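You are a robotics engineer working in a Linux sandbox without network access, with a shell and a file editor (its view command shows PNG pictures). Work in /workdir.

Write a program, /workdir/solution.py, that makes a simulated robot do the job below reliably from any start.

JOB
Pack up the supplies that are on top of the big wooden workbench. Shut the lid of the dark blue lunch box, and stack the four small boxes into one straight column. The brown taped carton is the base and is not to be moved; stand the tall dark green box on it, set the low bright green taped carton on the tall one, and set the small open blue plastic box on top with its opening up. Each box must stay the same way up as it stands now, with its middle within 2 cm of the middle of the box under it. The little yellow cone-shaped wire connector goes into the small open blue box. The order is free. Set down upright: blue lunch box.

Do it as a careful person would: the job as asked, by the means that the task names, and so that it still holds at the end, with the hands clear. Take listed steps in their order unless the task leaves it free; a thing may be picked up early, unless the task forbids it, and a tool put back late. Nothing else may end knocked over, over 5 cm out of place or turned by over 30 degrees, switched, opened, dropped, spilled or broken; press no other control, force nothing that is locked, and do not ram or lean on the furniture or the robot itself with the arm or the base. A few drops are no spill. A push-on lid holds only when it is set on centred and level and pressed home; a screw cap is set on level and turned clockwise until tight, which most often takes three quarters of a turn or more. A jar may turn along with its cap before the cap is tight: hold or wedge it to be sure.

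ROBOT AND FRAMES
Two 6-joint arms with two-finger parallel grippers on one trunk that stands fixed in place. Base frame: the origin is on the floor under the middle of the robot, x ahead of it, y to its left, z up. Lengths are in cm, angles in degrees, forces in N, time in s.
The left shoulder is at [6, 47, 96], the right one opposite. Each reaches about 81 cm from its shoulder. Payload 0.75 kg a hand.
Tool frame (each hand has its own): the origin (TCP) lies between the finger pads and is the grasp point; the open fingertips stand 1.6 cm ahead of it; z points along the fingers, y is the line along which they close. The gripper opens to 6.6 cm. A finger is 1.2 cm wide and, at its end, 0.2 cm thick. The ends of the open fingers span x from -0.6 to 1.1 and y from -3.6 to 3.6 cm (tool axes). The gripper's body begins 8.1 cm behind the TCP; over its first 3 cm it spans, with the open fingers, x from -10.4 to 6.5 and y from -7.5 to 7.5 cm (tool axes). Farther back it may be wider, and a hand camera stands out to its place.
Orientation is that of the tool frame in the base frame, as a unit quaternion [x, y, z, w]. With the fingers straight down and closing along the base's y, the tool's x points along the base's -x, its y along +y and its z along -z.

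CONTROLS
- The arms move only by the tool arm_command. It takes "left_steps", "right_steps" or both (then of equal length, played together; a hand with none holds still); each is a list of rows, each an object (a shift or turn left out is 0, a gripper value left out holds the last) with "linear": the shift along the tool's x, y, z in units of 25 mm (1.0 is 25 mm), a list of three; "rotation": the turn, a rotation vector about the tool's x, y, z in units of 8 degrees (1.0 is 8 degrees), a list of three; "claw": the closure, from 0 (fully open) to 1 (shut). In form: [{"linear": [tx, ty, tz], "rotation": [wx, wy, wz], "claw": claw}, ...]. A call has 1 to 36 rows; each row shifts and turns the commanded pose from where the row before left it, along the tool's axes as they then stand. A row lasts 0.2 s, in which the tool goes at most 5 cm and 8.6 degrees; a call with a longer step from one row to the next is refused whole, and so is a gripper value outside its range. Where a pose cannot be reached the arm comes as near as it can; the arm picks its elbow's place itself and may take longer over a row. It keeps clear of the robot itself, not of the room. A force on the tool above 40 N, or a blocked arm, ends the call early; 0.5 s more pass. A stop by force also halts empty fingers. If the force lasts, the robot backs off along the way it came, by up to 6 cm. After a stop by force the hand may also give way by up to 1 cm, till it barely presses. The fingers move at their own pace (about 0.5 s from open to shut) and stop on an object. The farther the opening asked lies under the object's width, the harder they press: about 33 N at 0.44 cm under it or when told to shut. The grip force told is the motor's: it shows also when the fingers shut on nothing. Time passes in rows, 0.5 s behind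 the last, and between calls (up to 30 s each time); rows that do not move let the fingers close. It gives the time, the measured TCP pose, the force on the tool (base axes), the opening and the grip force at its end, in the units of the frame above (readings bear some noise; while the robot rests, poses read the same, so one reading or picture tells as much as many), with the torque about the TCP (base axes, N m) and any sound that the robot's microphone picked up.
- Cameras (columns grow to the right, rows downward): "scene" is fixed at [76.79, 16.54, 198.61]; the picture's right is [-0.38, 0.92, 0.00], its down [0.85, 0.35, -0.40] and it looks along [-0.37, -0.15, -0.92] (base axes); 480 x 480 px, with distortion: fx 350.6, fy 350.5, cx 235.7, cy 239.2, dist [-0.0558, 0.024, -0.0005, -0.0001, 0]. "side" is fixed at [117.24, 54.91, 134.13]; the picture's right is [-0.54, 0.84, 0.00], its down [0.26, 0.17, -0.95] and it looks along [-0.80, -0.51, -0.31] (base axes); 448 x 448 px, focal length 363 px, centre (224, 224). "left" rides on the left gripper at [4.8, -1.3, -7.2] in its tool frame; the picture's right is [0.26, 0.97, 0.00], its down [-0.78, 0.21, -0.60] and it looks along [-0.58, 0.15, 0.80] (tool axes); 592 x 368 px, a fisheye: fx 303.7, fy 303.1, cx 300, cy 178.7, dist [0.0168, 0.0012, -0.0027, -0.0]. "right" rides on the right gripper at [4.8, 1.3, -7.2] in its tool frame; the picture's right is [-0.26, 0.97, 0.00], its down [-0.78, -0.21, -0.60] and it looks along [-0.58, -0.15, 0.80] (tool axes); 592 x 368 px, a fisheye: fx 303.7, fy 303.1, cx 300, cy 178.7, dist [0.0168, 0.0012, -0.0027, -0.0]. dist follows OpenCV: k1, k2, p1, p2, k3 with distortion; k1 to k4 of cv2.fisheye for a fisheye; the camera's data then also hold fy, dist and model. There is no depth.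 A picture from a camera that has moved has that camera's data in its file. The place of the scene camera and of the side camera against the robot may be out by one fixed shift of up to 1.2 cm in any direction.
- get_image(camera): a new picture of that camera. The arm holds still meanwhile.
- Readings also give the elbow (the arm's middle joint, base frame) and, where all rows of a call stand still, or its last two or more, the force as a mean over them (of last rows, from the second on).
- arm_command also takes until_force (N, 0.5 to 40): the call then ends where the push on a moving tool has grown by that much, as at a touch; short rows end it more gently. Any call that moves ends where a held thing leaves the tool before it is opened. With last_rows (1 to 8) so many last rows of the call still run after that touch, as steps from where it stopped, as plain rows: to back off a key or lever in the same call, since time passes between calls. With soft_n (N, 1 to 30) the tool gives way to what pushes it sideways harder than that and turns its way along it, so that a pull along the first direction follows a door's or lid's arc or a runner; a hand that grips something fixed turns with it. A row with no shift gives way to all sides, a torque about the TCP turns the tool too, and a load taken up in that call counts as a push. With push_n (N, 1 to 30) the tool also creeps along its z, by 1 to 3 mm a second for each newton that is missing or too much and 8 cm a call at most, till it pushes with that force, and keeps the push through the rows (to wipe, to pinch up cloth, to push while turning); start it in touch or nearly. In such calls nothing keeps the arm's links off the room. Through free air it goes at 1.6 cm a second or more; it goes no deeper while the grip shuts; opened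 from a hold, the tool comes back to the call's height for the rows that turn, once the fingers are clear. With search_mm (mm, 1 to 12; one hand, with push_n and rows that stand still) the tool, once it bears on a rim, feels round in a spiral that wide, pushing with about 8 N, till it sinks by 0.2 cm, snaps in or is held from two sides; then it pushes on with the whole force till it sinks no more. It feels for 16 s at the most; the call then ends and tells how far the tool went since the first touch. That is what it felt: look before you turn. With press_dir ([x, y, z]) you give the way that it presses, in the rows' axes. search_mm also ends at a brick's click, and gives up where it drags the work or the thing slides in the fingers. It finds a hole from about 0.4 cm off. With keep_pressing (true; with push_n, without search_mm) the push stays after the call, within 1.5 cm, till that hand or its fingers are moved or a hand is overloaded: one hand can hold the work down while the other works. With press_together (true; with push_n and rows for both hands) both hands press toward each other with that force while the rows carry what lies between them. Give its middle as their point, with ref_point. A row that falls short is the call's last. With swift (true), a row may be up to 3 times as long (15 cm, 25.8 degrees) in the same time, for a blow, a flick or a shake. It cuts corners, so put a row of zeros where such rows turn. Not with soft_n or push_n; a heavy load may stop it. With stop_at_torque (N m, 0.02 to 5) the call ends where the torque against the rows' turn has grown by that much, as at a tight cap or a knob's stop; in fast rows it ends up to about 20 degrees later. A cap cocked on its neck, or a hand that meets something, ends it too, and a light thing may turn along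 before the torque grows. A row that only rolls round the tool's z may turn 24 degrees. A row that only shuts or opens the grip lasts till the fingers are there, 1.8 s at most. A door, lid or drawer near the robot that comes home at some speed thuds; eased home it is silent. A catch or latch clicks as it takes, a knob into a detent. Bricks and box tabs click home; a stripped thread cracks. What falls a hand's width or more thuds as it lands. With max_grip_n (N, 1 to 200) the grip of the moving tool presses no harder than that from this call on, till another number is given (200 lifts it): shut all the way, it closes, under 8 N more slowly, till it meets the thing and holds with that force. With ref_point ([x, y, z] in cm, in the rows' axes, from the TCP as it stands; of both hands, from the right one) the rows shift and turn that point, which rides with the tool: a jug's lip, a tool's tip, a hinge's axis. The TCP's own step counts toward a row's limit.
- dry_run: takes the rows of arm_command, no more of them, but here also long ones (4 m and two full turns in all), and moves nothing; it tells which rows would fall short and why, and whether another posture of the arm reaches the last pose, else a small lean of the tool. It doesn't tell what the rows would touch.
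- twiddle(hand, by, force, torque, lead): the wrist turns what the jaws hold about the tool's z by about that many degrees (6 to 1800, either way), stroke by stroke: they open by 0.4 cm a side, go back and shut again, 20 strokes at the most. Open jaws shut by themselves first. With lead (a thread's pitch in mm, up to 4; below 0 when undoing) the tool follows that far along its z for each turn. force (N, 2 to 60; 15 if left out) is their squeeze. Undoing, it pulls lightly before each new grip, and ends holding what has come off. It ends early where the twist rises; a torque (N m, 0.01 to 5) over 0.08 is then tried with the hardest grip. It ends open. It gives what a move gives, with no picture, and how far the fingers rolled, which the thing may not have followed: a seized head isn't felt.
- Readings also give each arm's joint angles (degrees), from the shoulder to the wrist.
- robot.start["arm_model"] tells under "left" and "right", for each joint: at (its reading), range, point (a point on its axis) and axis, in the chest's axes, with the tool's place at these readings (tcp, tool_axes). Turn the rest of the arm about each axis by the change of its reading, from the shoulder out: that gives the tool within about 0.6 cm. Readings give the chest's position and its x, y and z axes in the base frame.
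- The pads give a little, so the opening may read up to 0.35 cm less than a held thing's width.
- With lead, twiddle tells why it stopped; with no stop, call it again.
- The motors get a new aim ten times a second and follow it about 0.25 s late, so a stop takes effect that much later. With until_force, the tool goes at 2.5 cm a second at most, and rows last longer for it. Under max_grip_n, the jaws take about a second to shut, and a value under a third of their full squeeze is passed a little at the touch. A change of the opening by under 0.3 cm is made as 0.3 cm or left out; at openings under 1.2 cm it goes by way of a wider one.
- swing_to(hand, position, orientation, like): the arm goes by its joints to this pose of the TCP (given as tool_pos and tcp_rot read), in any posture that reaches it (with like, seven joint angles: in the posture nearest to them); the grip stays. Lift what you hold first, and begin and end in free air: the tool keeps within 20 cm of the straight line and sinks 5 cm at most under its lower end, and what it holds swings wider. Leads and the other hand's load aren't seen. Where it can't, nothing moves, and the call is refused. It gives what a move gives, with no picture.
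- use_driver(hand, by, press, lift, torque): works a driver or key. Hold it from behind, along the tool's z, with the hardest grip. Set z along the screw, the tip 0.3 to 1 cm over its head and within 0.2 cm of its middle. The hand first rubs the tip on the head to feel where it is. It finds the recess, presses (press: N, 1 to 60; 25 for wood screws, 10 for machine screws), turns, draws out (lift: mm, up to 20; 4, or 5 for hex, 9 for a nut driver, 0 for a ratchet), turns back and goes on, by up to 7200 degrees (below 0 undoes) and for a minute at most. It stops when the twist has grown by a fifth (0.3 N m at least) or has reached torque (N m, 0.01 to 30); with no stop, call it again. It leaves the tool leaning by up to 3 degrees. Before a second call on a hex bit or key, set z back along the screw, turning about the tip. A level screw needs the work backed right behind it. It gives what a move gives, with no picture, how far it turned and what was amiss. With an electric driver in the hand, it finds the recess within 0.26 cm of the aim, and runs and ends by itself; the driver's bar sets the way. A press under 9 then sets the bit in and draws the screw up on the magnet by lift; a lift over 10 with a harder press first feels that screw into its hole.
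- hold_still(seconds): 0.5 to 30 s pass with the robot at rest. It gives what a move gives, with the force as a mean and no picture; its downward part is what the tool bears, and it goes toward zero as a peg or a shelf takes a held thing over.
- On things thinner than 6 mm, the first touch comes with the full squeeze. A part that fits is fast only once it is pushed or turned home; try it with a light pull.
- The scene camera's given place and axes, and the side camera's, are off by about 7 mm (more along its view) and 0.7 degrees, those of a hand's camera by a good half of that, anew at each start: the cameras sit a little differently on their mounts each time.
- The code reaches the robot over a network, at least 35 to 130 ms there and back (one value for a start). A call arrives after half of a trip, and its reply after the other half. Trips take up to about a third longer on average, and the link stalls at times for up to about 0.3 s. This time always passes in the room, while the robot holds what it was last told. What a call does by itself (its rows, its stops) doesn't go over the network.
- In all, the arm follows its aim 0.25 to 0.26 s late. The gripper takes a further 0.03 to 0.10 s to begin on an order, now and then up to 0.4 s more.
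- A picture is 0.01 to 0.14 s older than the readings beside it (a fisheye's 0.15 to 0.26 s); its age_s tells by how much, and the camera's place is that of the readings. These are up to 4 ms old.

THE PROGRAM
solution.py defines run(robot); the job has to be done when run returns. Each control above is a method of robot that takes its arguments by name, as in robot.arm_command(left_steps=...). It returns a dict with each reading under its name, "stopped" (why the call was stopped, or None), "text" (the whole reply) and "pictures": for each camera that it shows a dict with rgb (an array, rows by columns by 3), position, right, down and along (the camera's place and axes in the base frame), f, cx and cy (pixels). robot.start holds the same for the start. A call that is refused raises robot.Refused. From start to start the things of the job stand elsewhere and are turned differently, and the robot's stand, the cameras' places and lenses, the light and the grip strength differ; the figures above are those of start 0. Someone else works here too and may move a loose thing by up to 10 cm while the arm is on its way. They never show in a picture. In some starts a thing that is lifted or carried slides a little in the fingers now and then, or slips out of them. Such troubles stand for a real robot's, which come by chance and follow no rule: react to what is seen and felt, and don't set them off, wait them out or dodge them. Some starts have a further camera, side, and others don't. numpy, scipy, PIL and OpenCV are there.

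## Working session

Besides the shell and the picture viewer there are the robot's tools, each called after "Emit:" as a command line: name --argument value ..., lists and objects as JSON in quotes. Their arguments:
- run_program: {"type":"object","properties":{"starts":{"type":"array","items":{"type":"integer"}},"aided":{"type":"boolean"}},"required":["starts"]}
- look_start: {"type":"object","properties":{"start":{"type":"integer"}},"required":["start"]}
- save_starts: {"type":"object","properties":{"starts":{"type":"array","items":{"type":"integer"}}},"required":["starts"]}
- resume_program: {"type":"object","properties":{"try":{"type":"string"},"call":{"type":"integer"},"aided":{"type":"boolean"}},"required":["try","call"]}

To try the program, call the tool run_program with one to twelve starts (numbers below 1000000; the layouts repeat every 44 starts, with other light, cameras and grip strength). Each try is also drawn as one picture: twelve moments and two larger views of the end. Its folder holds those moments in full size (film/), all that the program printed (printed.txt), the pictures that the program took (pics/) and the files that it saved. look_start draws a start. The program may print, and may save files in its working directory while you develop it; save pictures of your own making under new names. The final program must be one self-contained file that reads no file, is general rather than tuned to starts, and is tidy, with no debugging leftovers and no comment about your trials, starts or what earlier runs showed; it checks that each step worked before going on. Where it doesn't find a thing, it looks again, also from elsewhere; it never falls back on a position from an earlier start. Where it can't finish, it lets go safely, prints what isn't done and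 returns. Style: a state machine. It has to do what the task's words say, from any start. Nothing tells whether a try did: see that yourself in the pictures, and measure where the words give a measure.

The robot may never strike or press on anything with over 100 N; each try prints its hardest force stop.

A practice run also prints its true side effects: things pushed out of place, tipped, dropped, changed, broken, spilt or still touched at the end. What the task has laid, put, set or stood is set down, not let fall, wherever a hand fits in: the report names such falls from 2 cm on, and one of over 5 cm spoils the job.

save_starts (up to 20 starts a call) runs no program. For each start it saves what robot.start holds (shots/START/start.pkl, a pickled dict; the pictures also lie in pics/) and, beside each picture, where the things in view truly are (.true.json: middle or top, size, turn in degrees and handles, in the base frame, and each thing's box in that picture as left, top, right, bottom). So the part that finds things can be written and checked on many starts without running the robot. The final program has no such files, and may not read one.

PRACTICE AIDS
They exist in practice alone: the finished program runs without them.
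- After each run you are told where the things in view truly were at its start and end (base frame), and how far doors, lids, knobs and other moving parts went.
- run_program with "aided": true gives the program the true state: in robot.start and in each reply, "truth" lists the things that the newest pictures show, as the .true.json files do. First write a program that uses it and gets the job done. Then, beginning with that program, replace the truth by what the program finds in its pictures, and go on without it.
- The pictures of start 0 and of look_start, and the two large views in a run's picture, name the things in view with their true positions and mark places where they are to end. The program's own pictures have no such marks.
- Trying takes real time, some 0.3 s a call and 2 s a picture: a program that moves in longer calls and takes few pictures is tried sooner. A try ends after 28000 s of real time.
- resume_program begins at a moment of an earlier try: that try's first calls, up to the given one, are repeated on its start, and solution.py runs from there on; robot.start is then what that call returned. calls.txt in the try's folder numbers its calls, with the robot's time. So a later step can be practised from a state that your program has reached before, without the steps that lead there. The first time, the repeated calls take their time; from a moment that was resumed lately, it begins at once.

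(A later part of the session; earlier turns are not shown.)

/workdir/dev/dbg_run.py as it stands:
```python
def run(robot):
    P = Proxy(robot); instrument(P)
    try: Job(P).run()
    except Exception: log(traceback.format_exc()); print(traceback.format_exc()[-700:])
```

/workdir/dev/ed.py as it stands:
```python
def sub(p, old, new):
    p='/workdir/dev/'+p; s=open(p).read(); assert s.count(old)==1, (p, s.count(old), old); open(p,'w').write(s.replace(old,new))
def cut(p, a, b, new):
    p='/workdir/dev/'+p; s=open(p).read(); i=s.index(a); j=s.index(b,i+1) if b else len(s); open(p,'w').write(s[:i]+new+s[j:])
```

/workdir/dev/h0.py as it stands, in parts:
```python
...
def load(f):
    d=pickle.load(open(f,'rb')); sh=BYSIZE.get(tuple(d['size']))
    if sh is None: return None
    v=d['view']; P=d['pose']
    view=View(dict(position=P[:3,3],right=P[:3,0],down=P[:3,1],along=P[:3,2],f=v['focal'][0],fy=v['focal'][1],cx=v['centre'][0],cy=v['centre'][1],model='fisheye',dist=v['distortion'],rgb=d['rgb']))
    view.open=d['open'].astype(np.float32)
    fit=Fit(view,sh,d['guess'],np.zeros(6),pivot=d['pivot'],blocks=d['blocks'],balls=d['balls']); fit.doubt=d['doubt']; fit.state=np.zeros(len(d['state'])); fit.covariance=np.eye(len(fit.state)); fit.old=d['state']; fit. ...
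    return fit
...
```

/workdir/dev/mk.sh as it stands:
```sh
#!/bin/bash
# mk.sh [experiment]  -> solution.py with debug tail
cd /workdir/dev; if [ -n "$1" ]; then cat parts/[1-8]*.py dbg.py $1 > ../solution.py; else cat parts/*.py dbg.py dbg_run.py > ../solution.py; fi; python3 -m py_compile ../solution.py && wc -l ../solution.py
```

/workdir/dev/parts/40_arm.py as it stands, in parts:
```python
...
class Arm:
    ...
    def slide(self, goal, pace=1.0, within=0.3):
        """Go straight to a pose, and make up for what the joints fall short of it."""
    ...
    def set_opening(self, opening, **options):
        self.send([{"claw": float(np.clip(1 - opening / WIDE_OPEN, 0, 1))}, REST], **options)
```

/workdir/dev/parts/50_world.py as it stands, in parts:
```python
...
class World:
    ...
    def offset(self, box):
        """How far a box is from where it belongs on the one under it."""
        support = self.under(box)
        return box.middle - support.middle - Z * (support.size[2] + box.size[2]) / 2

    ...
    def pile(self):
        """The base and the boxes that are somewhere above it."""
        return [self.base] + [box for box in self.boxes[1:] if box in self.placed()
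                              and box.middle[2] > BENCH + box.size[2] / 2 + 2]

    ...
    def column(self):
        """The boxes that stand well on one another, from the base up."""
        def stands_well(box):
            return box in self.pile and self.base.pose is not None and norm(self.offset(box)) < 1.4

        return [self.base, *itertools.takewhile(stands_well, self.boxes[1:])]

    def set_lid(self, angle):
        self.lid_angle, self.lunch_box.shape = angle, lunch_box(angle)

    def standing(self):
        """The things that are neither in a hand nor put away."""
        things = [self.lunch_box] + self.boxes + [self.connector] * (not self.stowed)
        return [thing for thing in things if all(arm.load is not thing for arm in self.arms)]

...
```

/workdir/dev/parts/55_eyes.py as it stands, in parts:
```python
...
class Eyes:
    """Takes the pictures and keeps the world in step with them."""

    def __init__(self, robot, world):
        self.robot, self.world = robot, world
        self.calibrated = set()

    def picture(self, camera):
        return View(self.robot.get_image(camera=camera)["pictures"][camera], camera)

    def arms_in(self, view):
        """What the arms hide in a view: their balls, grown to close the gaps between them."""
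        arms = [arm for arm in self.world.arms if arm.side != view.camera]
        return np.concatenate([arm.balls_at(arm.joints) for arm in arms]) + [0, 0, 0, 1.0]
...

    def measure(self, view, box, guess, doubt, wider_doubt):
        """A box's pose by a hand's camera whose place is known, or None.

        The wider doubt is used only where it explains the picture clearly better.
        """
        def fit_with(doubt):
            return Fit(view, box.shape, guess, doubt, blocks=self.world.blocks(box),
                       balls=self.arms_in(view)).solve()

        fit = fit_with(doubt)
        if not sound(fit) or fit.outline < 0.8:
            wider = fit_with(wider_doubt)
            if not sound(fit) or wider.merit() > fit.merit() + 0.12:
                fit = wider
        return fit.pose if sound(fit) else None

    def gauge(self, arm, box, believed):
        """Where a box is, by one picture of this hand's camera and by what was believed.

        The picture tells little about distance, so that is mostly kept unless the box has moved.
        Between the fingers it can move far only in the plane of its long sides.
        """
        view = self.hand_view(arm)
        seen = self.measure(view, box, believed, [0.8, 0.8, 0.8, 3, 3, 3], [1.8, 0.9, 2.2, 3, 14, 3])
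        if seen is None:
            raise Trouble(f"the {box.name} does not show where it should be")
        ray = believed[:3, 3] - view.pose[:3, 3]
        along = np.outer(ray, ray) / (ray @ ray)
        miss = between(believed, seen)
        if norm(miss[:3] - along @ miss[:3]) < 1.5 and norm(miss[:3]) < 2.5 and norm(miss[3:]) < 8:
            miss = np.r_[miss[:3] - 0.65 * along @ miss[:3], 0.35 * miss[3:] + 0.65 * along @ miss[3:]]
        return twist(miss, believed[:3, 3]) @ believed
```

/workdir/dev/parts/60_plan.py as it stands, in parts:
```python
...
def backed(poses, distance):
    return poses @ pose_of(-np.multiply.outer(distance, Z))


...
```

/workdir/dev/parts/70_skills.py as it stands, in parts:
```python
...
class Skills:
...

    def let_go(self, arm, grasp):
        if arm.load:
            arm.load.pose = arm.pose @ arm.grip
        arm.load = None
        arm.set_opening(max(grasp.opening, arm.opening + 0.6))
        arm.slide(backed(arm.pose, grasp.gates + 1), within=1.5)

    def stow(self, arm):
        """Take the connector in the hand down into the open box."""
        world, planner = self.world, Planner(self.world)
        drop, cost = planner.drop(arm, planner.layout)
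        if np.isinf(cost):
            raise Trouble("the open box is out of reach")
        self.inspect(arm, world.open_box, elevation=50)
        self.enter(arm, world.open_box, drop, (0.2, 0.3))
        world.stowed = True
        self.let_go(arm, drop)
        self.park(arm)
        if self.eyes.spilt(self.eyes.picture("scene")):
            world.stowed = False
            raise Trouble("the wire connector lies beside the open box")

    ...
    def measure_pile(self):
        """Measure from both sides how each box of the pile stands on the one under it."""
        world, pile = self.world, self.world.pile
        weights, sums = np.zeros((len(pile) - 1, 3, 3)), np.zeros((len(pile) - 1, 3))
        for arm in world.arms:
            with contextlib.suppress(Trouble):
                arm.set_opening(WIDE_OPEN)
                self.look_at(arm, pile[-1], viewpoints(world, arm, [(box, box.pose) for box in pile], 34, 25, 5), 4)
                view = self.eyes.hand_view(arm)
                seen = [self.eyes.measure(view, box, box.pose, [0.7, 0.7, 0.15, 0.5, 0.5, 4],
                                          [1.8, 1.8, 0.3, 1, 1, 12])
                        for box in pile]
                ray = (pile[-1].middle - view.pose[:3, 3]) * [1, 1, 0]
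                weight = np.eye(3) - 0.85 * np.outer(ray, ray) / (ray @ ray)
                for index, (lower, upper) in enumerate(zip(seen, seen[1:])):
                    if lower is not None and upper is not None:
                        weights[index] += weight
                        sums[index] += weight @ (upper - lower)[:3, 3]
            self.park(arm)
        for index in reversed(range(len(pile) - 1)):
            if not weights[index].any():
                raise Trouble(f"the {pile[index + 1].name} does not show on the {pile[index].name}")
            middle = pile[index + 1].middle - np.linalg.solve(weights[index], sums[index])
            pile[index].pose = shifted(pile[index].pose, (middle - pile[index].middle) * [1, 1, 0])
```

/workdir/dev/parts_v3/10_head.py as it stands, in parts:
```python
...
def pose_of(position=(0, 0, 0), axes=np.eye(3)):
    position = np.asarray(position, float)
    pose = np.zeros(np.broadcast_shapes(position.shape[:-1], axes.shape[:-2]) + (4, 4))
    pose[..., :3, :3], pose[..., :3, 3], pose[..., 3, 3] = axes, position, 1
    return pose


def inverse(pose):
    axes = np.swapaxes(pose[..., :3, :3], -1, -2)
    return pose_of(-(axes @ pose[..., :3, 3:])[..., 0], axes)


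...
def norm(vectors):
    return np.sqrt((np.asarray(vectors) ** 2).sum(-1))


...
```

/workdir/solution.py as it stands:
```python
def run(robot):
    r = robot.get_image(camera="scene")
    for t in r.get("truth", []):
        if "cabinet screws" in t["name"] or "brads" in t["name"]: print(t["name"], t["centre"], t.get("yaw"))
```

View /workdir/dev/a.png

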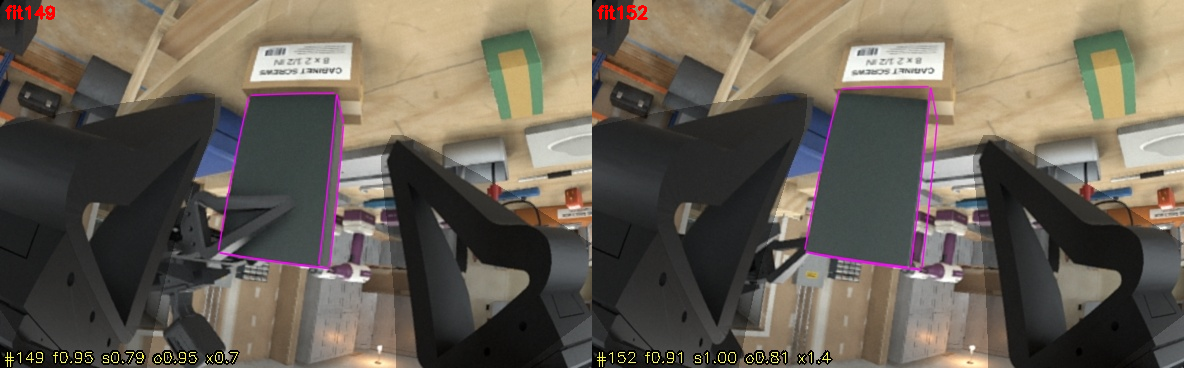

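```bash
cd /workdir/dev; python3 - <<'E'
from ed import *
cut('parts/70_skills.py','    def let_go(self','    def stow(','''    def let_go(self, arm, grasp):
        """Open the fingers, centre them again if they spring aside, and back out along them."""
        held = arm.pose
        if arm.load:
            arm.load.pose = held @ arm.grip
        arm.load = None
        arm.set_opening(max(grasp.opening, arm.opening + 0.6))
        aside = (inverse(held) @ arm.pose)[1, 3]
        centred = arm.pose @ pose_of(-aside * Y)
        if abs(aside) > 0.1:
            arm.slide(backed(centred, 0.7), pace=0.6, within=1.5)
        arm.slide(backed(centred, grasp.gates + 1), within=1.5)

''')
cut('parts/55_eyes.py','    def measure(self','        def fit_with','''    def measure(self, view, box, guess):
        """A box's pose by a hand's camera whose place is known, or None.

        The wider doubt is used only where it explains the picture clearly better.
        """
        doubt, wider_doubt = self.STANDING_DOUBTS if box in self.world.standing() else self.HELD_DOUBTS

''')
sub('parts/55_eyes.py','fit.outline < 0.8:\n            wider','fit.outline < 0.88:\n            wider')
sub('parts/55_eyes.py','self.measure(view, box, believed, [0.8, 0.8, 0.8, 3, 3, 3], [1.8, 0.9, 2.2, 3, 14, 3])','self.measure(view, box, believed)')
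sub('parts/55_eyes.py','''        Between the fingers it can move far only in the plane of its long sides.
''','')
sub('parts/55_eyes.py','''keeps the world in step with them."""
''','''keeps the world in step with them."""

    STANDING_DOUBTS = [0.7, 0.7, 0.15, 0.5, 0.5, 4], [1.8, 1.8, 0.3, 1, 1, 12]
    HELD_DOUBTS = [0.8, 0.8, 0.8, 3, 3, 3], [1.8, 0.9, 2.2, 3, 14, 3]  # it slides only along the pads
''')
sub('parts/70_skills.py','''                seen = [self.eyes.measure(view, box, box.pose, [0.7, 0.7, 0.15, 0.5, 0.5, 4],
                                          [1.8, 1.8, 0.3, 1, 1, 12])
                        for box in pile]
''','''                seen = [self.eyes.measure(view, box, box.pose) for box in pile]
''')
sub('parts/50_world.py','''        """The boxes that stand well on one another, from the base up."""
        def stands_well(box):
            return box in self.pile and self.base.pose is not None and norm(self.offset(box)) < 1.4
''','''        """The boxes that stand well on one another, from the base up.

        One that is yet to be built on is held to a closer limit, as it is still easy to set right.
        """
        def stands_well(box):
            limit = 1.15 if box is self.pile[-1] and box is not self.open_box else 1.65
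            return box in self.pile and self.base.pose is not None and norm(self.offset(box)) < limit
''')
E
./lg.sh 029_start19 170 | grep -v "watch\|touched"; ./lg.sh 029_start29 170| grep -v "watch\|touched"; grep -h "spilt" ../runs/029*/log.txt
```

```text
===== ALIGN cpu 4
===== LID cpu 5
  #16 t36 r 2 [ 30.77 -51.53 121.87] q [-10 -26  85   0 100   0] F [6 0 5] w 0.02 0.1 {'max_grip_n': 10}  
  #28 t68 r 5 [ 56.88 -49.67  99.15] q [-3 20 77  1 68 -4] F [ 2  0 17] w 0.02 0.0   ['heard: click']
== left wire connector pitch 60 [-0.18  0.05  0.83] gate 5.0 None None
    sight left wire connector FAIL err [-0.5   0.05 -0.12  2.73 -1.09  3.87 -1.72 -1.68 -0.06] rel [-2.53  0.75  5.22] truth [51.3, 17.8, 91.2] yaw -17.0 tilt 0
!!!! the wire connector does not show in front of the fingers
===== RECOVER cpu 37
===== ALIGN cpu 40
== left wire connector pitch 90 [-0.3  0.   0.8] gate 5.0 None None
  #71 t190 l 2 [51.06 18.3  92.33] q [  30   42   53    5   88 -146] F [-15   8  -1] w 1.26 8.3 {'max_grip_n': 10}  
===== STOW cpu 57
    == spilt False count 5 truth [65.3, 24.1, 91.6] yaw -113.0 tilt 0 truth [63.8, 24.3, 93.5] yaw 0.0 tilt 0
== right tall dark green box pitch 12 [-0.   0.   3.5] gate 8.0 (array([ 63.81,  -9.51, 103.5 ]), 52) brown carton
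  #144 t290 r 2 [ 59.4  -31.33 100.94] q [ 24  15 113  46 -32 -35] F [-12  -3   1] w 5.84 22.1 {'max_grip_n': 25}  
===== STACK cpu 64
== right bright green carton pitch 28 [-3.6  0.   0.9] gate 4.9 (array([ 63.72,  -9.37, 113.  ]), 37) tall dark green box
  #203 t384 r 2 [46.63  6.85 92.64] q [ 67  59  39 -63  66  87] F [ -8 -19   1] w 4.9 18.9 {'max_grip_n': 20}  
===== STACK cpu 77
  #206 t389 r swing_to [44.96  6.86 96.02] q [ 68  56  37 -60  70  82] F [ -9 -20  -2] w 4.9 18.6  stopped (right hand): the force on the tool passed its limit at 40 N (t
!!!! the right arm stopped: stopped (right hand): the force on the tool passed its limit at 40 N (the readings are from after the stop); the commanded pose is now the mea
== left open blue box pitch 28 [-0.   0.   0.7] gate 9.2 (array([49. ,  0. , 93.5]), 0) None
  #275 t484 l 2 [64.76 26.89 93.79] q [ 27  31  89 -81  26 102] F [-11   6   3] w 5.64 12.6 {'max_grip_n': 15}  
===== SET_ASIDE cpu 88
== right open blue box pitch 12 [-3.85  0.    2.  ] gate 4.6 (array([ 63.83,  -9.53, 118.5 ]), 36) bright green carton
  #299 t541 r 2 [46.57  1.3  95.4 ] q [ 66  46  71 -90  64 114] F [ -8 -17   2] w 5.64 13.1 {'max_grip_n': 15}  
===== STACK cpu 90
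===== CHECK cpu 94
    == pile tall dark green box [-0.16  0.18  0.  ] truth [64.9, -8.4, 103.5] yaw 53.0 tilt 0
    == pile bright green carton [-0.03 -0.56  0.  ] truth [64.9, -8.8, 113.0] yaw 36.0 tilt 0
    == pile open blue box [ 0.05 -0.2   0.  ] truth [65.0, -9.0, 118.5] yaw 36.0 tilt 0
===== FINISH cpu 100
===== ALIGN cpu 5
===== LID cpu 6
  #24 t41 r 2 [ 30.68 -51.5  122.08] q [-11 -26  85   0 101   0] F [ 5 -1  4] w 0.02 0.1 {'max_grip_n': 10}  
  #36 t75 r 5 [ 56.72 -28.34  99.3 ] q [19 26 68  3 70 -3] F [10  1 21] w 0.02 0.1   ['heard: click']
== left wire connector pitch 70 [-0.03  0.01  0.85] gate 5.0 None None
  #54 t110 l 2 [61.56 36.85 92.29] q [ 18  38  63 -23  70  69] F [-3  1  4] w 1.28 8.7 {'max_grip_n': 10}  
===== STOW cpu 11
    == spilt False count 0 truth [50.5, 44.0, 91.6] yaw 104.0 tilt 0 truth [50.6, 44.2, 93.5] yaw 0.0 tilt 0
== left bright green carton pitch 70 [ 3.6 -0.   0.9] gate 4.9 (array([49.98, 27.  , 92.  ]), 0) None
  #93 t192 l 2 [62.4  23.7  93.23] q [ 26  41  55 -10  64  26] F [0 0 5] w 4.91 17.2 {'max_grip_n': 20}  
===== SET_ASIDE cpu 33
== right tall dark green box pitch 12 [-3.35  0.    3.5 ] gate 4.6 (array([ 53.51,  12.9 , 103.5 ]), 59) brown carton
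  #121 t249 r 2 [ 57.2   -3.62 100.44] q [ 54  44  62 -84  52  99] F [-14 -16   1] w 5.85 22.7 {'max_grip_n': 25}  
===== STACK cpu 36
== left bright green carton pitch 32 [-0.   0.   0.9] gate 7.3 (array([ 53.52,  12.73, 113.  ]), -77) tall dark green box
    sight left bright green carton FAIL err [-0.25  0.18 -0.53 -2.04  1.85 -0.69  0.01  0.52 -0.08] rel [-7.34 -0.03  5.58] truth [57.1, 27.6, 92.0] yaw 2.0 tilt 0
!!!! the bright green carton does not show in front of the fingers
===== RECOVER cpu 46
===== ALIGN cpu 47
== left bright green carton pitch 32 [-1.2  0.   0.9] gate 7.3 (array([ 53.53,  12.73, 113.  ]), -76) tall dark green box
  #190 t379 l 2 [55.21 25.95 92.9 ] q [ 32  18 111 -96  26 113] F [-9  3  3] w 4.91 17.7 {'max_grip_n': 20}  
===== STACK cpu 50
== left open blue box pitch 36 [-0.   0.   0.7] gate 9.6 (array([ 53.45,  12.75, 118.5 ]), -38) bright green carton
  #245 t464 l 2 [50.29 43.04 94.59] q [  5  -1 130 -56   0  56] F [-10   2   1] w 5.65 12.6 {'max_grip_n': 15}  
===== STACK cpu 58
===== CHECK cpu 62
    == pile tall dark green box [-0.04 -0.06  0.  ] truth [54.3, 13.6, 103.5] yaw 60.0 tilt 0
    == pile bright green carton [-0.13  0.22  0.  ] truth [54.1, 13.9, 112.9] yaw -76.0 tilt 0
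    == pile open blue box [0.08 0.51 0.  ] truth [54.1, 14.2, 118.4] yaw -36.0 tilt 0
===== FINISH cpu 75
    == spilt False count 0 truth [59.2, 53.6, 91.6] yaw -113.0 tilt 0 truth [58.0, 53.0, 93.5] yaw -1.0 tilt 0
    == spilt False count 5 truth [65.3, 24.1, 91.6] yaw -113.0 tilt 0 truth [63.8, 24.3, 93.5] yaw 0.0 tilt 0
    == spilt False count 0 truth [50.5, 44.0, 91.6] yaw 104.0 tilt 0 truth [50.6, 44.2, 93.5] yaw 0.0 tilt 0
    == spilt False count 83 truth [66.7, 33.4, 91.0] yaw -49.0 tilt 97 truth [64.1, 34.6, 93.5] yaw -5.0 tilt 0
    == spilt False count 0 truth [58.3, 44.5, 91.6] yaw 68.0 tilt 0 truth [57.9, 45.2, 93.5] yaw -44.0 tilt 0
    == spilt False count 0 truth [58.6, 39.6, 91.0] yaw -178.0 tilt 97 truth [57.7, 40.3, 93.5] yaw 14.0 tilt 0
```

```bash
cd /workdir/runs; grep -B4 "slipped out" 0*/log.txt | cut -c1-190 | grep -v "follow miss" | tail -40; grep -l . 0*/printed.txt | wc -l; cat 0[12]*/printed.txt | grep ":" | cut -c1-90 | sort | uniq -c | sort -rn | head -30
```

```text
017_start26/log.txt-===== PLACE cpu 21
017_start26/log.txt-== place
017_start26/log.txt-  #115 t213 l 12 [50.2  15.64 97.3 ] q [ 52  31  78 -58  71 101] F [-2  6 -1] w 1.44 0.1  stopped in row 10 (left hand): the held thing left the tool; the commanded pose 
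017_start26/log.txt:!!!! the bright green carton slipped out of the fingers
--
023_start41/log.txt-  #139 t286 r 10 [ 66.84 -10.21 101.39] q [ 41  46  56 -80  38  90] F [-9 -8 -3] w 5.87 21.9  stopped in row 3 (right hand): the force on the tool passed its limit at 40 
023_start41/log.txt-!!!! the right arm stopped: stopped in row 3 (right hand): the force on the tool passed its limit at 40 N (the readings are from after the stop); the commanded pose is no
023_start41/log.txt-  #140 t287 r swing_to [ 66.88 -10.22 101.4 ] q [ 41  46  56 -80  38  90] F [ 5  3 -8] w 5.87 21.7   
023_start41/log.txt-  #141 t289 r 10 [ 55.32  -1.23 107.81] q [ 57  41  54 -78  54  90] F [ -8 -11  -3] w 0.0 17.4  stopped in row 8 (right hand): the held thing left the tool; the commanded
023_start41/log.txt:!!!! the tall dark green box slipped out of the fingers
--
029_start11/log.txt-  #140 t262 l 12 [61.94 23.94 92.93] q [ 30  29  92 -77  26  96] F [-12   6   4] w 6.54 0.2   
029_start11/log.txt-  #141 t263 l 2 [62.08 23.87 93.  ] q [ 30  29  92 -77  26  96] F [-10   7   3] w 4.9 18.5 {'max_grip_n': 20}  
029_start11/log.txt-  #142 t267 l 12 [62.13 24.02 95.93] q [ 30  27  90 -71  27  89] F [0 1 0] w 0.88 0.0  stopped in row 12 (left hand): the held thing left the tool; the commanded pose is 
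029_start11/log.txt:!!!! the bright green carton slipped out of the fingers
27
     12 PLAN: no arm can take the bright green carton to the column
      4 PICK: the wire connector does not show in front of the fingers
      3 SEARCH: the open blue box is not to be found
      3 PLACE: the bright green carton does not show in the hand
      3 PICK: the bright green carton does not show in front of the fingers
      2 PICK: the tall dark green box does not show in front of the fingers
      2 PICK: the open blue box is not where it was
      1 Traceback (most recent call last):
      1 STACK: the tall dark green box does not show where it should be
      1 STACK: the tall dark green box does not settle on its place
      1 STACK: the right hand meets nothing under it
      1 STACK: the right arm stopped: stopped (right hand): the force on the tool passed its limit
      1 STACK: the open blue box does not show where it should be
      1 STACK: the left arm stopped: stopped (left hand): the force on the tool passed its limit a
      1 SET_ASIDE: the tall dark green box slipped out of the fingers
      1 SET_ASIDE: the right arm stopped: stopped (right hand): the force on the tool passed its l
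      1 RECOVER: the right arm stopped: stopped (right hand): the force on the tool passed its lim
      1 PULL: the bright green carton does not show in front of the fingers
      1 PULL: the bright green carton did not follow the finger
      1 PLACE: the right hand meets nothing under it
      1 PLACE: the open blue box does not stand where it was set
      1 PLACE: the open blue box does not show in the hand
      1 PLACE: the bright green carton slipped out of the fingers
      1 PICK: the bright green carton slipped out of the fingers
      1 PICK: something holds up the left arm
      1 Not done: the open blue box was not found
      1 Not done: the bright green carton is not on the column; the open blue box is not on the co
      1 <run_path>.Trouble: the tall dark green box is not to be seen in the hand
      1 <run_path>.Stopped: the left arm was stopped: stopped in row 3 (left hand): the force on t
      1     raise Stopped(f"the {self.side} arm was stopped: {stopped}")
```

```bash
cd /workdir/dev; (OMP_NUM_THREADS=1 timeout 500 python3 h4.py 0 30 > p0.txt 2>&1 &); OMP_NUM_THREADS=1 timeout 500 python3 h4.py 30 60 > p1.txt 2>&1; sleep 10; cat p0.txt p1.txt | tail -20; cat h4.py
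```

```text
24 [] {'tall_box': array([-0.2,  0. ,  5.9])}
[0.23 0.2  1.79] [0.62 0.48 5.93] 128.58652687072754
lunch box [0.96 0.98 0.98 0.64 0.71 0.76 0.64 0.71 0.74] [0.99 0.85 0.84]
brown carton [0.63 0.69 0.69 0.67 0.73 0.73 0.47 0.53 0.53] [0.77 0.93 0.7 ]
tall dark green box [0.77 0.78 0.78 0.82 0.82 0.85 0.7  0.71 0.72] [0.84 1.   0.83]
bright green carton [0.56 0.56 0.6  0.67 0.69 0.69 0.38 0.4  0.41] [0.71 0.87 0.61]
open blue box [0.86 0.87 0.89 0.68 0.7  0.76 0.61 0.65 0.68] [0.92 0.95 0.88]
wire connector [0.33 0.45 0.49 0.67 0.75 0.78 0.33 0.41 0.42] [0.64 1.   0.6 ]
35 [] {'open_box': array([-0.2, -0. ,  6.2])}
59 [] {'open_box': array([ 0.3, -0.5, -6.5])}
[0.2  0.25 1.16] [0.47 0.69 2.93] 121.44099926948547
lunch box [0.96 0.97 0.98 0.61 0.63 0.63 0.61 0.62 0.62] [1.   0.85 0.84]
brown carton [0.68 0.73 0.74 0.71 0.78 0.79 0.54 0.59 0.59] [0.78 0.95 0.75]
tall dark green box [0.73 0.76 0.76 0.94 0.95 0.95 0.69 0.74 0.74] [0.81 1.   0.8 ]
bright green carton [0.59 0.61 0.62 0.67 0.69 0.7  0.39 0.43 0.45] [0.71 0.86 0.61]
open blue box [0.85 0.86 0.87 0.67 0.78 0.78 0.64 0.67 0.67] [0.91 0.92 0.82]
wire connector [0.44 0.48 0.49 0.55 0.76 0.86 0.32 0.44 0.48] [0.62 1.   0.59]
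from c3 import *
errs=[]; Q={}; old=Eyes.find
def f(s,v,t,b):
    r=old(s,v,t,b)
    if r: Q.setdefault(t.name,[]).append((r.fill,r.outline,quality(r)))
    return r
Eyes.find=f; t0=time.time()
for s in range(int(sys.argv[1]),int(sys.argv[2])):
    class R: start=pickle.load(open(f'/workdir/shots/{s}/start.pkl','rb'))
    w=World(R); e=Eyes(R,w); T=truth(s); miss=e.survey(View(R.start['pictures']['scene'],'scene'),w.standing())
    d={k:np.r_[getattr(w,k).middle[:2]-T[n]['centre'][:2],wrap(heading(getattr(w,k).pose[:3,0])-T[n]['yaw'],180)] for k,n in NAMES.items() if getattr(w,k).pose is not None}
    m=np.median([v[:2] for v in d.values()],0); bad={k:(v-np.r_[m,0]).round(1) for k,v in d.items() if norm(v[:2]-m)>.9 or abs(v[2])>5 and k!='connector'}
    if 'tall_box' in d: errs.append(d['tall_box']-np.r_[m,0])
    if miss or bad: print(s,[t.name for t in miss],bad,flush=True)
print(np.std(errs,0),np.abs(errs).max(0),time.time()-t0)
for k,v in Q.items(): print(k,np.sort(v,0)[:3].T.ravel(),np.median(v,0))
```

```bash
cd /workdir/runs; grep -A30 "slipped out" 023_start41/log.txt | grep "survey tall\|=====\|!!!" | cut -c1-170; cat 023_start41/printed.txt | cut -c1-150; grep -A25 "slipped out" 017_start26/log.txt | grep "survey bright\|=====\|!!!" | cut -c1-170; cd ../dev; ./mk.sh
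```

```text
!!!! the tall dark green box slipped out of the fingers
===== RECOVER cpu 35
===== SURVEY cpu 35
    survey tall dark green box (array([61.93, -4.06, 97.5 ]), -2) truth [61.9, -4.7, 97.5] yaw -5.0 tilt 0
===== PLAN cpu 36
===== ALIGN cpu 36
SET_ASIDE: the tall dark green box slipped out of the fingers
SET_ASIDE: the right arm stopped: stopped (right hand): the force on the tool passed its limit at 40 N (the readings are from after the stop); the com
STACK: the left arm stopped: stopped (left hand): the force on the tool passed its limit at 40 N (the readings are from after the stop); the commanded
The job is done.
!!!! the bright green carton slipped out of the fingers
===== RECOVER cpu 21
===== SURVEY cpu 21
    survey bright green carton (array([48.89, 15.49, 92.  ]), 19) truth [54.0, 14.1, 92.0] yaw 17.0 tilt 0
===== PLAN cpu 21
===== ALIGN cpu 21
2164 ../solution.py
```

Emit:
run_program --starts '[11,1,2,6,8,9,12,13]' --aided true

```text
start 11: the program ran to its end; ended at 488 s after 282 calls; force stops 0; side effects: none; picture: runs/031_start11/film.png
truly, at the start (base frame, cm): lunch box lid middle [47.8, -34.0, 101.0], turned to 105.0 degrees (shut 0.0, open 105.0); screw box middle [55.2, -10.0, 97.5], turned 0.0 degrees; box of cabinet screws middle [57.9, 9.9, 93.0], turned 53.0 degrees; box of brads middle [64.0, 23.2, 92.0], turned 0.0 degrees; wall box middle [58.0, 52.9, 93.5], turned 0.0 degrees; wire connector middle [53.6, 26.4, 91.2], turned -81.0 degrees
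truly, at the end (base frame, cm): lunch box lid middle [59.0, -34.0, 96.7], turned to -0.0 degrees (shut 0.0, open 105.0); screw box middle [57.7, 9.8, 103.5], turned 52.0 degrees; box of cabinet screws middle [57.9, 9.9, 93.0], turned 53.0 degrees; box of brads middle [57.8, 9.8, 113.0], turned -16.0 degrees; wall box middle [57.7, 9.9, 118.5], turned -24.0 degrees; wire connector middle [58.6, 10.1, 116.6], turned -136.0 degrees; lunch box middle [58.7, -34.0, 92.2], turned 90.0 degrees
truly, parts that move: lunch box lid turns from 0 (shut) to 105 (open) degrees: 105 at the start, -0 to 105 on the way, -0 at the end; hanging cleat second screw slides from 0 (shut) to 18 (open) mm: 0 at the start, 0 to 0 on the way, 0 at the end
PICK: the bright green carton slipped out of the fingers
The job is done.

start 1: the program ran to its end; ended at 789 s after 439 calls; force stops 33, the hardest at 40 N; side effects: brads on the floor; brads was dropped, not set down; picture: runs/031_start1/film.png
truly, at the start (base frame, cm): lunch box lid middle [42.8, -39.0, 101.0], turned to 105.0 degrees (shut 0.0, open 105.0); screw box middle [64.2, -8.0, 97.5], turned 0.0 degrees; box of cabinet screws middle [51.0, 1.8, 93.0], turned 46.0 degrees; box of brads middle [50.3, 21.8, 92.0], turned 0.0 degrees; wall box middle [55.3, 29.2, 93.5], turned 0.0 degrees; wire connector middle [65.2, 20.6, 91.2], turned 71.0 degrees
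truly, at the end (base frame, cm): lunch box lid middle [54.1, -39.0, 96.7], turned to -0.0 degrees (shut 0.0, open 105.0); screw box middle [50.8, 1.4, 103.5], turned 62.0 degrees; box of cabinet screws middle [51.0, 1.8, 93.0], turned 46.0 degrees; box of brads middle [47.3, 15.0, 2.0], turned -8.0 degrees; wall box middle [55.3, 29.2, 93.5], turned 0.0 degrees; wire connector middle [65.2, 20.6, 91.2], turned 71.0 degrees; lunch box middle [53.9, -39.0, 92.2], turned 90.0 degrees
truly, parts that move: lunch box lid turns from 0 (shut) to 105 (open) degrees: 105 at the start, -0 to 105 on the way, -0 at the end; hanging cleat first screw slides from 0 (shut) to 18 (open) mm: 0 at the start, 0 to 0 on the way, 0 at the end; hanging cleat second screw slides from 0 (shut) to 18 (open) mm: 0 at the start, 0 to 0 on the way, 0 at the end
STACK: the right arm stopped: stopped (right hand): the force on the tool passed its limit at 40 N (the readings are from after the stop); the commanded pose is now the measured one
STACK: the right arm stopped: stopped (right hand): the force on the tool passed its limit at 40 N (the readings are from after the stop); the commanded pose is now the measured one
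PICK: the bright green carton does not show in front of the fingers
STACK: the bright green carton slipped out of the fingers
SEARCH: the bright green carton is not to be found
SEARCH: the bright green carton is not to be found
SEARCH: the bright green carton is not to be found
Not done: the bright green carton was not found; the bright green carton is not on the column; the open blue box is not on the column; the wire connector is not in the open box

start 2: the program ran to its end; ended at 2082 s after 1034 calls; force stops 2, the hardest at 40 N; side effects: wall box tipped; yellow nut on the floor; picture: runs/031_start2/film.png
truly, at the start (base frame, cm): lunch box lid middle [42.8, -39.0, 101.0], turned to 105.0 degrees (shut 0.0, open 105.0); screw box middle [64.0, -22.9, 97.5], turned 0.0 degrees; box of cabinet screws middle [50.0, 2.3, 93.0], turned -33.0 degrees; box of brads middle [61.4, 16.5, 92.0], turned 0.0 degrees; wall box middle [64.9, 39.6, 93.5], turned 0.0 degrees; wire connector middle [62.4, 31.1, 91.2], turned -78.0 degrees
truly, at the end (base frame, cm): lunch box lid middle [54.4, -39.0, 96.7], turned to -0.0 degrees (shut 0.0, open 105.0); screw box middle [50.0, 2.2, 103.5], turned 13.0 degrees; box of cabinet screws middle [50.0, 2.3, 93.0], turned -33.0 degrees; box of brads middle [49.9, 2.7, 113.0], turned -24.0 degrees; wall box middle [64.8, 41.1, 92.8], turned 131.0 degrees; wire connector middle [13.5, -52.5, 0.6], turned 58.0 degrees; lunch box middle [54.1, -39.0, 92.2], turned 90.0 degrees
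truly, parts that move: lunch box lid turns from 0 (shut) to 105 (open) degrees: 105 at the start, -0 to 105 on the way, -0 at the end; hanging cleat first screw slides from 0 (shut) to 18 (open) mm: 0 at the start, 0 to 0 on the way, 0 at the end; hanging cleat second screw slides from 0 (shut) to 18 (open) mm: 0 at the start, 0 to 0 on the way, 0 at the end; heat gun switch turns from 0 (shut) to 50 (open) degrees: -0 at the start, -0 to -0 on the way, -0 at the end
STOW: the wire connector slipped out of the fingers
STACK: the open blue box slipped out of the fingers
PICK: the open blue box does not show in front of the fingers
PICK: the open blue box does not show in front of the fingers
PICK: the fingers missed the open blue box
PICK: the fingers missed the open blue box
PICK: the fingers missed the open blue box
PICK: the fingers missed the open blue box
PICK: the fingers missed the open blue box
PICK: the open blue box does not show in front of the fingers
PICK: the fingers missed the open blue box
PICK: the fingers missed the open blue box
PICK: the fingers missed the open blue box
ALIGN: the open blue box is not where it was
PICK: the open blue box is not where it was
Not done: the wire connector was not found; the open blue box is not on the column; the wire connector is not in the open box

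start 6: the program ran to its end; ended at 496 s after 264 calls; force stops 1, the hardest at 40 N; side effects: none; picture: runs/031_start6/film.png
truly, at the start (base frame, cm): lunch box lid middle [42.8, -49.0, 101.0], turned to 105.0 degrees (shut 0.0, open 105.0); screw box middle [48.3, -26.8, 97.5], turned 0.0 degrees; box of cabinet screws middle [61.7, -14.1, 93.0], turned -121.0 degrees; box of brads middle [59.5, -1.6, 92.0], turned 0.0 degrees; wall box middle [57.8, 29.9, 93.5], turned 0.0 degrees; wire connector middle [51.0, 10.0, 91.2], turned 176.0 degrees
truly, at the end (base frame, cm): lunch box lid middle [54.3, -49.0, 96.7], turned to -0.0 degrees (shut 0.0, open 105.0); screw box middle [61.7, -14.5, 103.5], turned 60.0 degrees; box of cabinet screws middle [61.7, -14.1, 93.0], turned -121.0 degrees; box of brads middle [61.9, -14.6, 113.0], turned 60.0 degrees; wall box middle [62.0, -14.8, 118.5], turned -139.0 degrees; wire connector middle [61.1, -15.6, 116.6], turned -3.0 degrees; lunch box middle [54.0, -49.0, 92.2], turned 90.0 degrees
truly, parts that move: lunch box lid turns from 0 (shut) to 105 (open) degrees: 105 at the start, -0 to 105 on the way, -0 at the end; hanging cleat second screw slides from 0 (shut) to 18 (open) mm: 0 at the start, 0 to 0 on the way, 0 at the end; hanging cleat first screw slides from 0 (shut) to 18 (open) mm: 0 at the start, 0 to 0 on the way, 0 at the end
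The job is done.

start 8: the program ran to its end; ended at 476 s after 239 calls; force stops 0; side effects: none; picture: runs/031_start8/film.png
truly, at the start (base frame, cm): lunch box lid middle [42.8, -34.0, 101.0], turned to 105.0 degrees (shut 0.0, open 105.0); screw box middle [53.3, -18.7, 97.5], turned 0.0 degrees; box of cabinet screws middle [50.5, -3.8, 93.0], turned -51.0 degrees; box of brads middle [55.1, 12.5, 92.0], turned 0.0 degrees; wall box middle [65.5, 44.8, 93.5], turned 0.0 degrees; wire connector middle [62.2, 22.6, 91.2], turned -86.0 degrees; lunch box middle [54.0, -34.0, 92.1], turned 90.0 degrees
truly, at the end (base frame, cm): lunch box lid middle [54.2, -34.0, 96.7], turned to -0.0 degrees (shut 0.0, open 105.0); screw box middle [50.6, -4.2, 103.5], turned 93.0 degrees; box of cabinet screws middle [50.5, -3.8, 93.0], turned -51.0 degrees; box of brads middle [50.7, -3.7, 113.0], turned -55.0 degrees; wall box middle [50.6, -3.5, 118.5], turned -56.0 degrees; wire connector middle [52.1, -5.0, 116.6], turned -173.0 degrees; lunch box middle [54.0, -34.0, 92.2], turned 90.0 degrees
truly, parts that move: lunch box lid turns from 0 (shut) to 105 (open) degrees: 105 at the start, -0 to 105 on the way, -0 at the end; hanging cleat second screw slides from 0 (shut) to 18 (open) mm: 0 at the start, 0 to 0 on the way, 0 at the end; heat gun switch turns from 0 (shut) to 50 (open) degrees: -0 at the start, -0 to -0 on the way, -0 at the end; hanging cleat first screw slides from 0 (shut) to 18 (open) mm: 0 at the start, 0 to 0 on the way, 0 at the end
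PICK: the bright green carton does not show in front of the fingers
The job is done.

start 9: the program ran to its end; ended at 517 s after 290 calls; force stops 3, the hardest at 40 N; side effects: none; picture: runs/031_start9/film.png
truly, at the start (base frame, cm): lunch box lid middle [42.8, -39.0, 101.0], turned to 105.0 degrees (shut 0.0, open 105.0); screw box middle [52.0, -7.9, 97.5], turned 0.0 degrees; box of cabinet screws middle [62.1, 0.7, 93.0], turned -95.0 degrees; box of brads middle [49.6, 13.7, 92.0], turned 0.0 degrees; wall box middle [66.7, 36.5, 93.5], turned 0.0 degrees; wire connector middle [59.4, 19.4, 91.2], turned -47.0 degrees
truly, at the end (base frame, cm): lunch box lid middle [54.1, -39.0, 96.7], turned to -0.0 degrees (shut 0.0, open 105.0); screw box middle [62.1, 0.6, 103.5], turned 55.0 degrees; box of cabinet screws middle [62.1, 0.7, 93.0], turned -95.0 degrees; box of brads middle [62.1, 1.0, 113.0], turned -41.0 degrees; wall box middle [62.2, 1.3, 118.5], turned -41.0 degrees; wire connector middle [62.9, 0.4, 116.6], turned 51.0 degrees; lunch box middle [53.9, -39.0, 92.2], turned 90.0 degrees
truly, parts that move: lunch box lid turns from 0 (shut) to 105 (open) degrees: 105 at the start, -0 to 105 on the way, -0 at the end; hanging cleat first screw slides from 0 (shut) to 18 (open) mm: 0 at the start, 0 to 0 on the way, 0 at the end; hanging cleat second screw slides from 0 (shut) to 18 (open) mm: 0 at the start, 0 to 0 on the way, 0 at the end; heat gun switch turns from 0 (shut) to 50 (open) degrees: -0 at the start, -0 to -0 on the way, -0 at the end
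The job is done.

start 12: the program ran to its end; ended at 2058 s after 1325 calls; force stops 155, the hardest at 40 N; side effects: screw box tipped; picture: runs/031_start12/film.png
truly, at the start (base frame, cm): lunch box lid middle [47.8, -34.0, 101.0], turned to 105.0 degrees (shut 0.0, open 105.0); screw box middle [71.5, -13.7, 97.5], turned 0.0 degrees; box of cabinet screws middle [61.6, 0.8, 93.0], turned -29.0 degrees; box of brads middle [53.2, 15.8, 92.0], turned 0.0 degrees; wall box middle [63.9, 38.4, 93.5], turned 0.0 degrees; wire connector middle [58.2, 23.8, 91.2], turned -174.0 degrees; lunch box middle [59.0, -34.0, 92.1], turned 90.0 degrees
truly, at the end (base frame, cm): lunch box lid middle [58.2, -34.8, 96.7], turned to -0.0 degrees (shut 0.0, open 105.0); screw box middle [69.2, -17.5, 93.0], turned -65.0 degrees; box of cabinet screws middle [61.6, 0.8, 93.0], turned -29.0 degrees; box of brads middle [53.2, 15.8, 92.0], turned 0.0 degrees; wall box middle [63.9, 38.4, 93.5], turned 0.0 degrees; wire connector middle [66.5, 38.7, 91.6], turned 106.0 degrees; lunch box middle [57.9, -34.8, 92.2], turned 94.0 degrees
truly, parts that move: lunch box lid turns from 0 (shut) to 105 (open) degrees: 105 at the start, -0 to 105 on the way, -0 at the end; hanging cleat first screw slides from 0 (shut) to 18 (open) mm: 0 at the start, 0 to 0 on the way, 0 at the end; hanging cleat second screw slides from 0 (shut) to 18 (open) mm: 0 at the start, 0 to 0 on the way, 0 at the end; heat gun switch turns from 0 (shut) to 50 (open) degrees: -0 at the start, -0 to -0 on the way, -0 at the end
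LID: the lid's catch did not click
LID: the lid's catch did not click
STACK: the right arm stopped: stopped (right hand): the force on the tool passed its limit at 40 N (the readings are from after the stop); the commanded pose is now the measured one
STACK: the right arm stopped: stopped (right hand): the force on the tool passed its limit at 40 N (the readings are from after the stop); the commanded pose is now the measured one
STACK: the right arm stopped: stopped (right hand): the force on the tool passed its limit at 40 N (the readings are from after the stop); the commanded pose is now the measured one
STACK: the right arm stopped: stopped (right hand): the force on the tool passed its limit at 40 N (the readings are from after the stop); the commanded pose is now the measured one
STACK: the right arm stopped: stopped (right hand): the force on the tool passed its limit at 40 N (the readings are from after the stop); the commanded pose is now the measured one
STACK: the right arm stopped: stopped (right hand): the force on the tool passed its limit at 40 N (the readings are from after the stop); the commanded pose is now the measured one
STACK: the right arm stopped: stopped (right hand): the force on the tool passed its limit at 40 N (the readings are from after the stop); the commanded pose is now the measured one
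STACK: the right arm stopped: stopped (right hand): the force on the tool passed its limit at 40 N (the readings are from after the stop); the commanded pose is now the measured one
PICK: the tall dark green box does not show in front of the fingers
STACK: the right arm stopped: stopped (right hand): the force on the tool passed its limit at 40 N (the readings are from after the stop); the commanded pose is now the measured one
STACK: the right arm stopped: stopped (right hand): the force on the tool passed its limit at 40 N (the readings are from after the stop); the commanded pose is now the measured one
PICK: the fingers missed the tall dark green box
PICK: the tall dark green box does not show in front of the fingers
Not done: the tall dark green box is not on the column; the bright green carton is not on the column; the open blue box is not on the column

start 13: the program ran to its end; ended at 478 s after 257 calls; force stops 0; side effects: none; picture: runs/031_start13/film.png
truly, at the start (base frame, cm): lunch box lid middle [42.8, -34.0, 101.0], turned to 105.0 degrees (shut 0.0, open 105.0); screw box middle [56.3, -6.4, 97.5], turned 0.0 degrees; box of cabinet screws middle [58.9, 3.9, 93.0], turned -5.0 degrees; box of brads middle [59.3, 14.4, 92.0], turned 0.0 degrees; wall box middle [59.8, 33.1, 93.5], turned 0.0 degrees; wire connector middle [46.6, 29.9, 91.2], turned 48.0 degrees; lunch box middle [54.0, -34.0, 92.1], turned 90.0 degrees
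truly, at the end (base frame, cm): lunch box lid middle [54.2, -34.0, 96.7], turned to -0.0 degrees (shut 0.0, open 105.0); screw box middle [58.8, 3.7, 103.5], turned 33.0 degrees; box of cabinet screws middle [58.9, 3.9, 93.0], turned -5.0 degrees; box of brads middle [59.1, 4.0, 113.0], turned -34.0 degrees; wall box middle [58.9, 4.0, 118.5], turned -35.0 degrees; wire connector middle [60.8, 2.2, 116.6], turned 62.0 degrees; lunch box middle [53.9, -34.0, 92.2], turned 90.0 degrees
truly, parts that move: lunch box lid turns from 0 (shut) to 105 (open) degrees: 105 at the start, -0 to 105 on the way, -0 at the end; hanging cleat first screw slides from 0 (shut) to 18 (open) mm: 0 at the start, 0 to 0 on the way, 0 at the end; hanging cleat second screw slides from 0 (shut) to 18 (open) mm: 0 at the start, 0 to 0 on the way, 0 at the end
PICK: the wire connector does not show in front of the fingers
The job is done.
```

```bash
cd /workdir/runs; for r in 031_start1 031_start2 031_start11; do echo "--- $r"; grep -B7 -A1 "slipped out" $r/log.txt | grep -v "follow miss" | cut -c1-230; done
```

```text
--- 031_start1
  #289 t542 l 12 [49.84 14.06 92.42] q [ 52  28  97 -78  48 114] F [-11  10   4] w 6.59 0.0   
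  #290 t544 l 2 [49.88 14.01 92.42] q [ 52  28  97 -78  48 114] F [-9 12  3] w 4.91 17.9 {'max_grip_n': 20}  
  #291 t547 l 11 [49.79 14.07 94.95] q [ 52  25  96 -74  49 108] F [  1   0 -13] w 4.91 18.0   
===== STACK cpu 70
  #292 t551 l 36 [ 45.36  16.85 113.41] q [ 55   5  89 -57  62  80] F [ 2 -2  2] w 0.0 25.8  stopped in row 9 (left hand): the held thing left the tool; the commanded pose is now the measured one ['heard: thud, thud']
!!!! the bright green carton slipped out of the fingers
===== RECOVER cpu 71
--- 031_start2
  #57 t110 l swing_to [ 62.8  39.9 103.2] q [  8  32  50  -2  78 -61] F [-28   4 -10] w 2.28 8.0   
  #58 t110 l swing_to [ 63.27  39.75 102.74] q [  8  34  48  -2  80 -67] F [-29   4 -10] w 2.28 8.4   
  #59 t111 l swing_to [ 63.74  39.63 102.19] q [  8  36  46  -2  80 -73] F [-31   5 -11] w 2.28 8.0   
  #60 t112 l swing_to [ 64.16  39.5  101.58] q [  8  38  44  -2  81 -79] F [-30   4 -10] w 2.28 8.7   
  #61 t113 l swing_to [ 64.47  39.42 101.24] q [  8  39  42  -2  82 -83] F [-2  1 -1] w 1.13 0.1  stopped (left hand): the held thing left the tool; the commanded pose is now the measured one ['stopped (left hand): the held thing 
!!!! the left arm stopped: stopped (left hand): the held thing left the tool; the commanded pose is now the measured one
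  #62 t114 l swing_to [ 64.53  39.45 101.25] q [  8  39  42  -2  82 -83] F [24 -2  8] w 0.0 3.6   
!!!! the wire connector slipped out of the fingers
===== RECOVER cpu 9
--
  #353 t601 l 13 [47.96 35.81 93.87] q [  -8   12  124   88   56 -132] F [-14   1   4] w 6.6 0.1   
  #354 t602 l 2 [48.1  35.84 93.9 ] q [  -8   12  124   88   56 -132] F [-7  0  3] w 5.64 13.5 {'max_grip_n': 15}  
  #355 t605 l 10 [47.99 35.79 96.36] q [  -8    9  123   84   56 -126] F [  0  -1 -11] w 5.64 12.7   
===== STACK cpu 55
  #356 t608 l 36 [ 49.55  31.98 108.66] q [ -1   0 108  70  56 -95] F [-2  0 -1] w 2.86 0.0  stopped in row 10 (left hand): the held thing left the tool; the commanded pose is now the measured one ['heard: thud, thud, thud']
!!!! the open blue box slipped out of the fingers
===== RECOVER cpu 55
--- 031_start11
  #161 pic left
    fit [9. 5. 4.] #161 f0.92 s1.00 o0.94 x0.3 pose [62.94 23.11 92.  ] yaw0.7 lean0.0 cam [ 0.   -0.03  0.   -0.03  0.08 -0.14]
    sight left bright green carton OK err [-0.13  0.48 -0.51  2.89  0.47 -0.72 -1.71 -0.77 -0.12] rel [-7.83 -0.02  4.27] truth [64.0, 23.2, 92.0] yaw 0.0 tilt 0
  #162 t272 l 12 [61.84 23.99 92.76] q [ 30  29  92 -78  26  96] F [-12   6   3] w 6.61 0.0   
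  #163 t274 l 2 [62.   23.92 92.83] q [ 30  29  92 -77  26  96] F [-3  1  4] w 4.9 19.0 {'max_grip_n': 20}  
  #164 t278 l 13 [62.09 24.02 96.09] q [ 30  26  90 -71  27  89] F [1 2 0] w 0.0 18.8  stopped in row 13 (left hand): the held thing left the tool; the commanded pose is now the measured one 
!!!! the bright green carton slipped out of the fingers
===== RECOVER cpu 23
```

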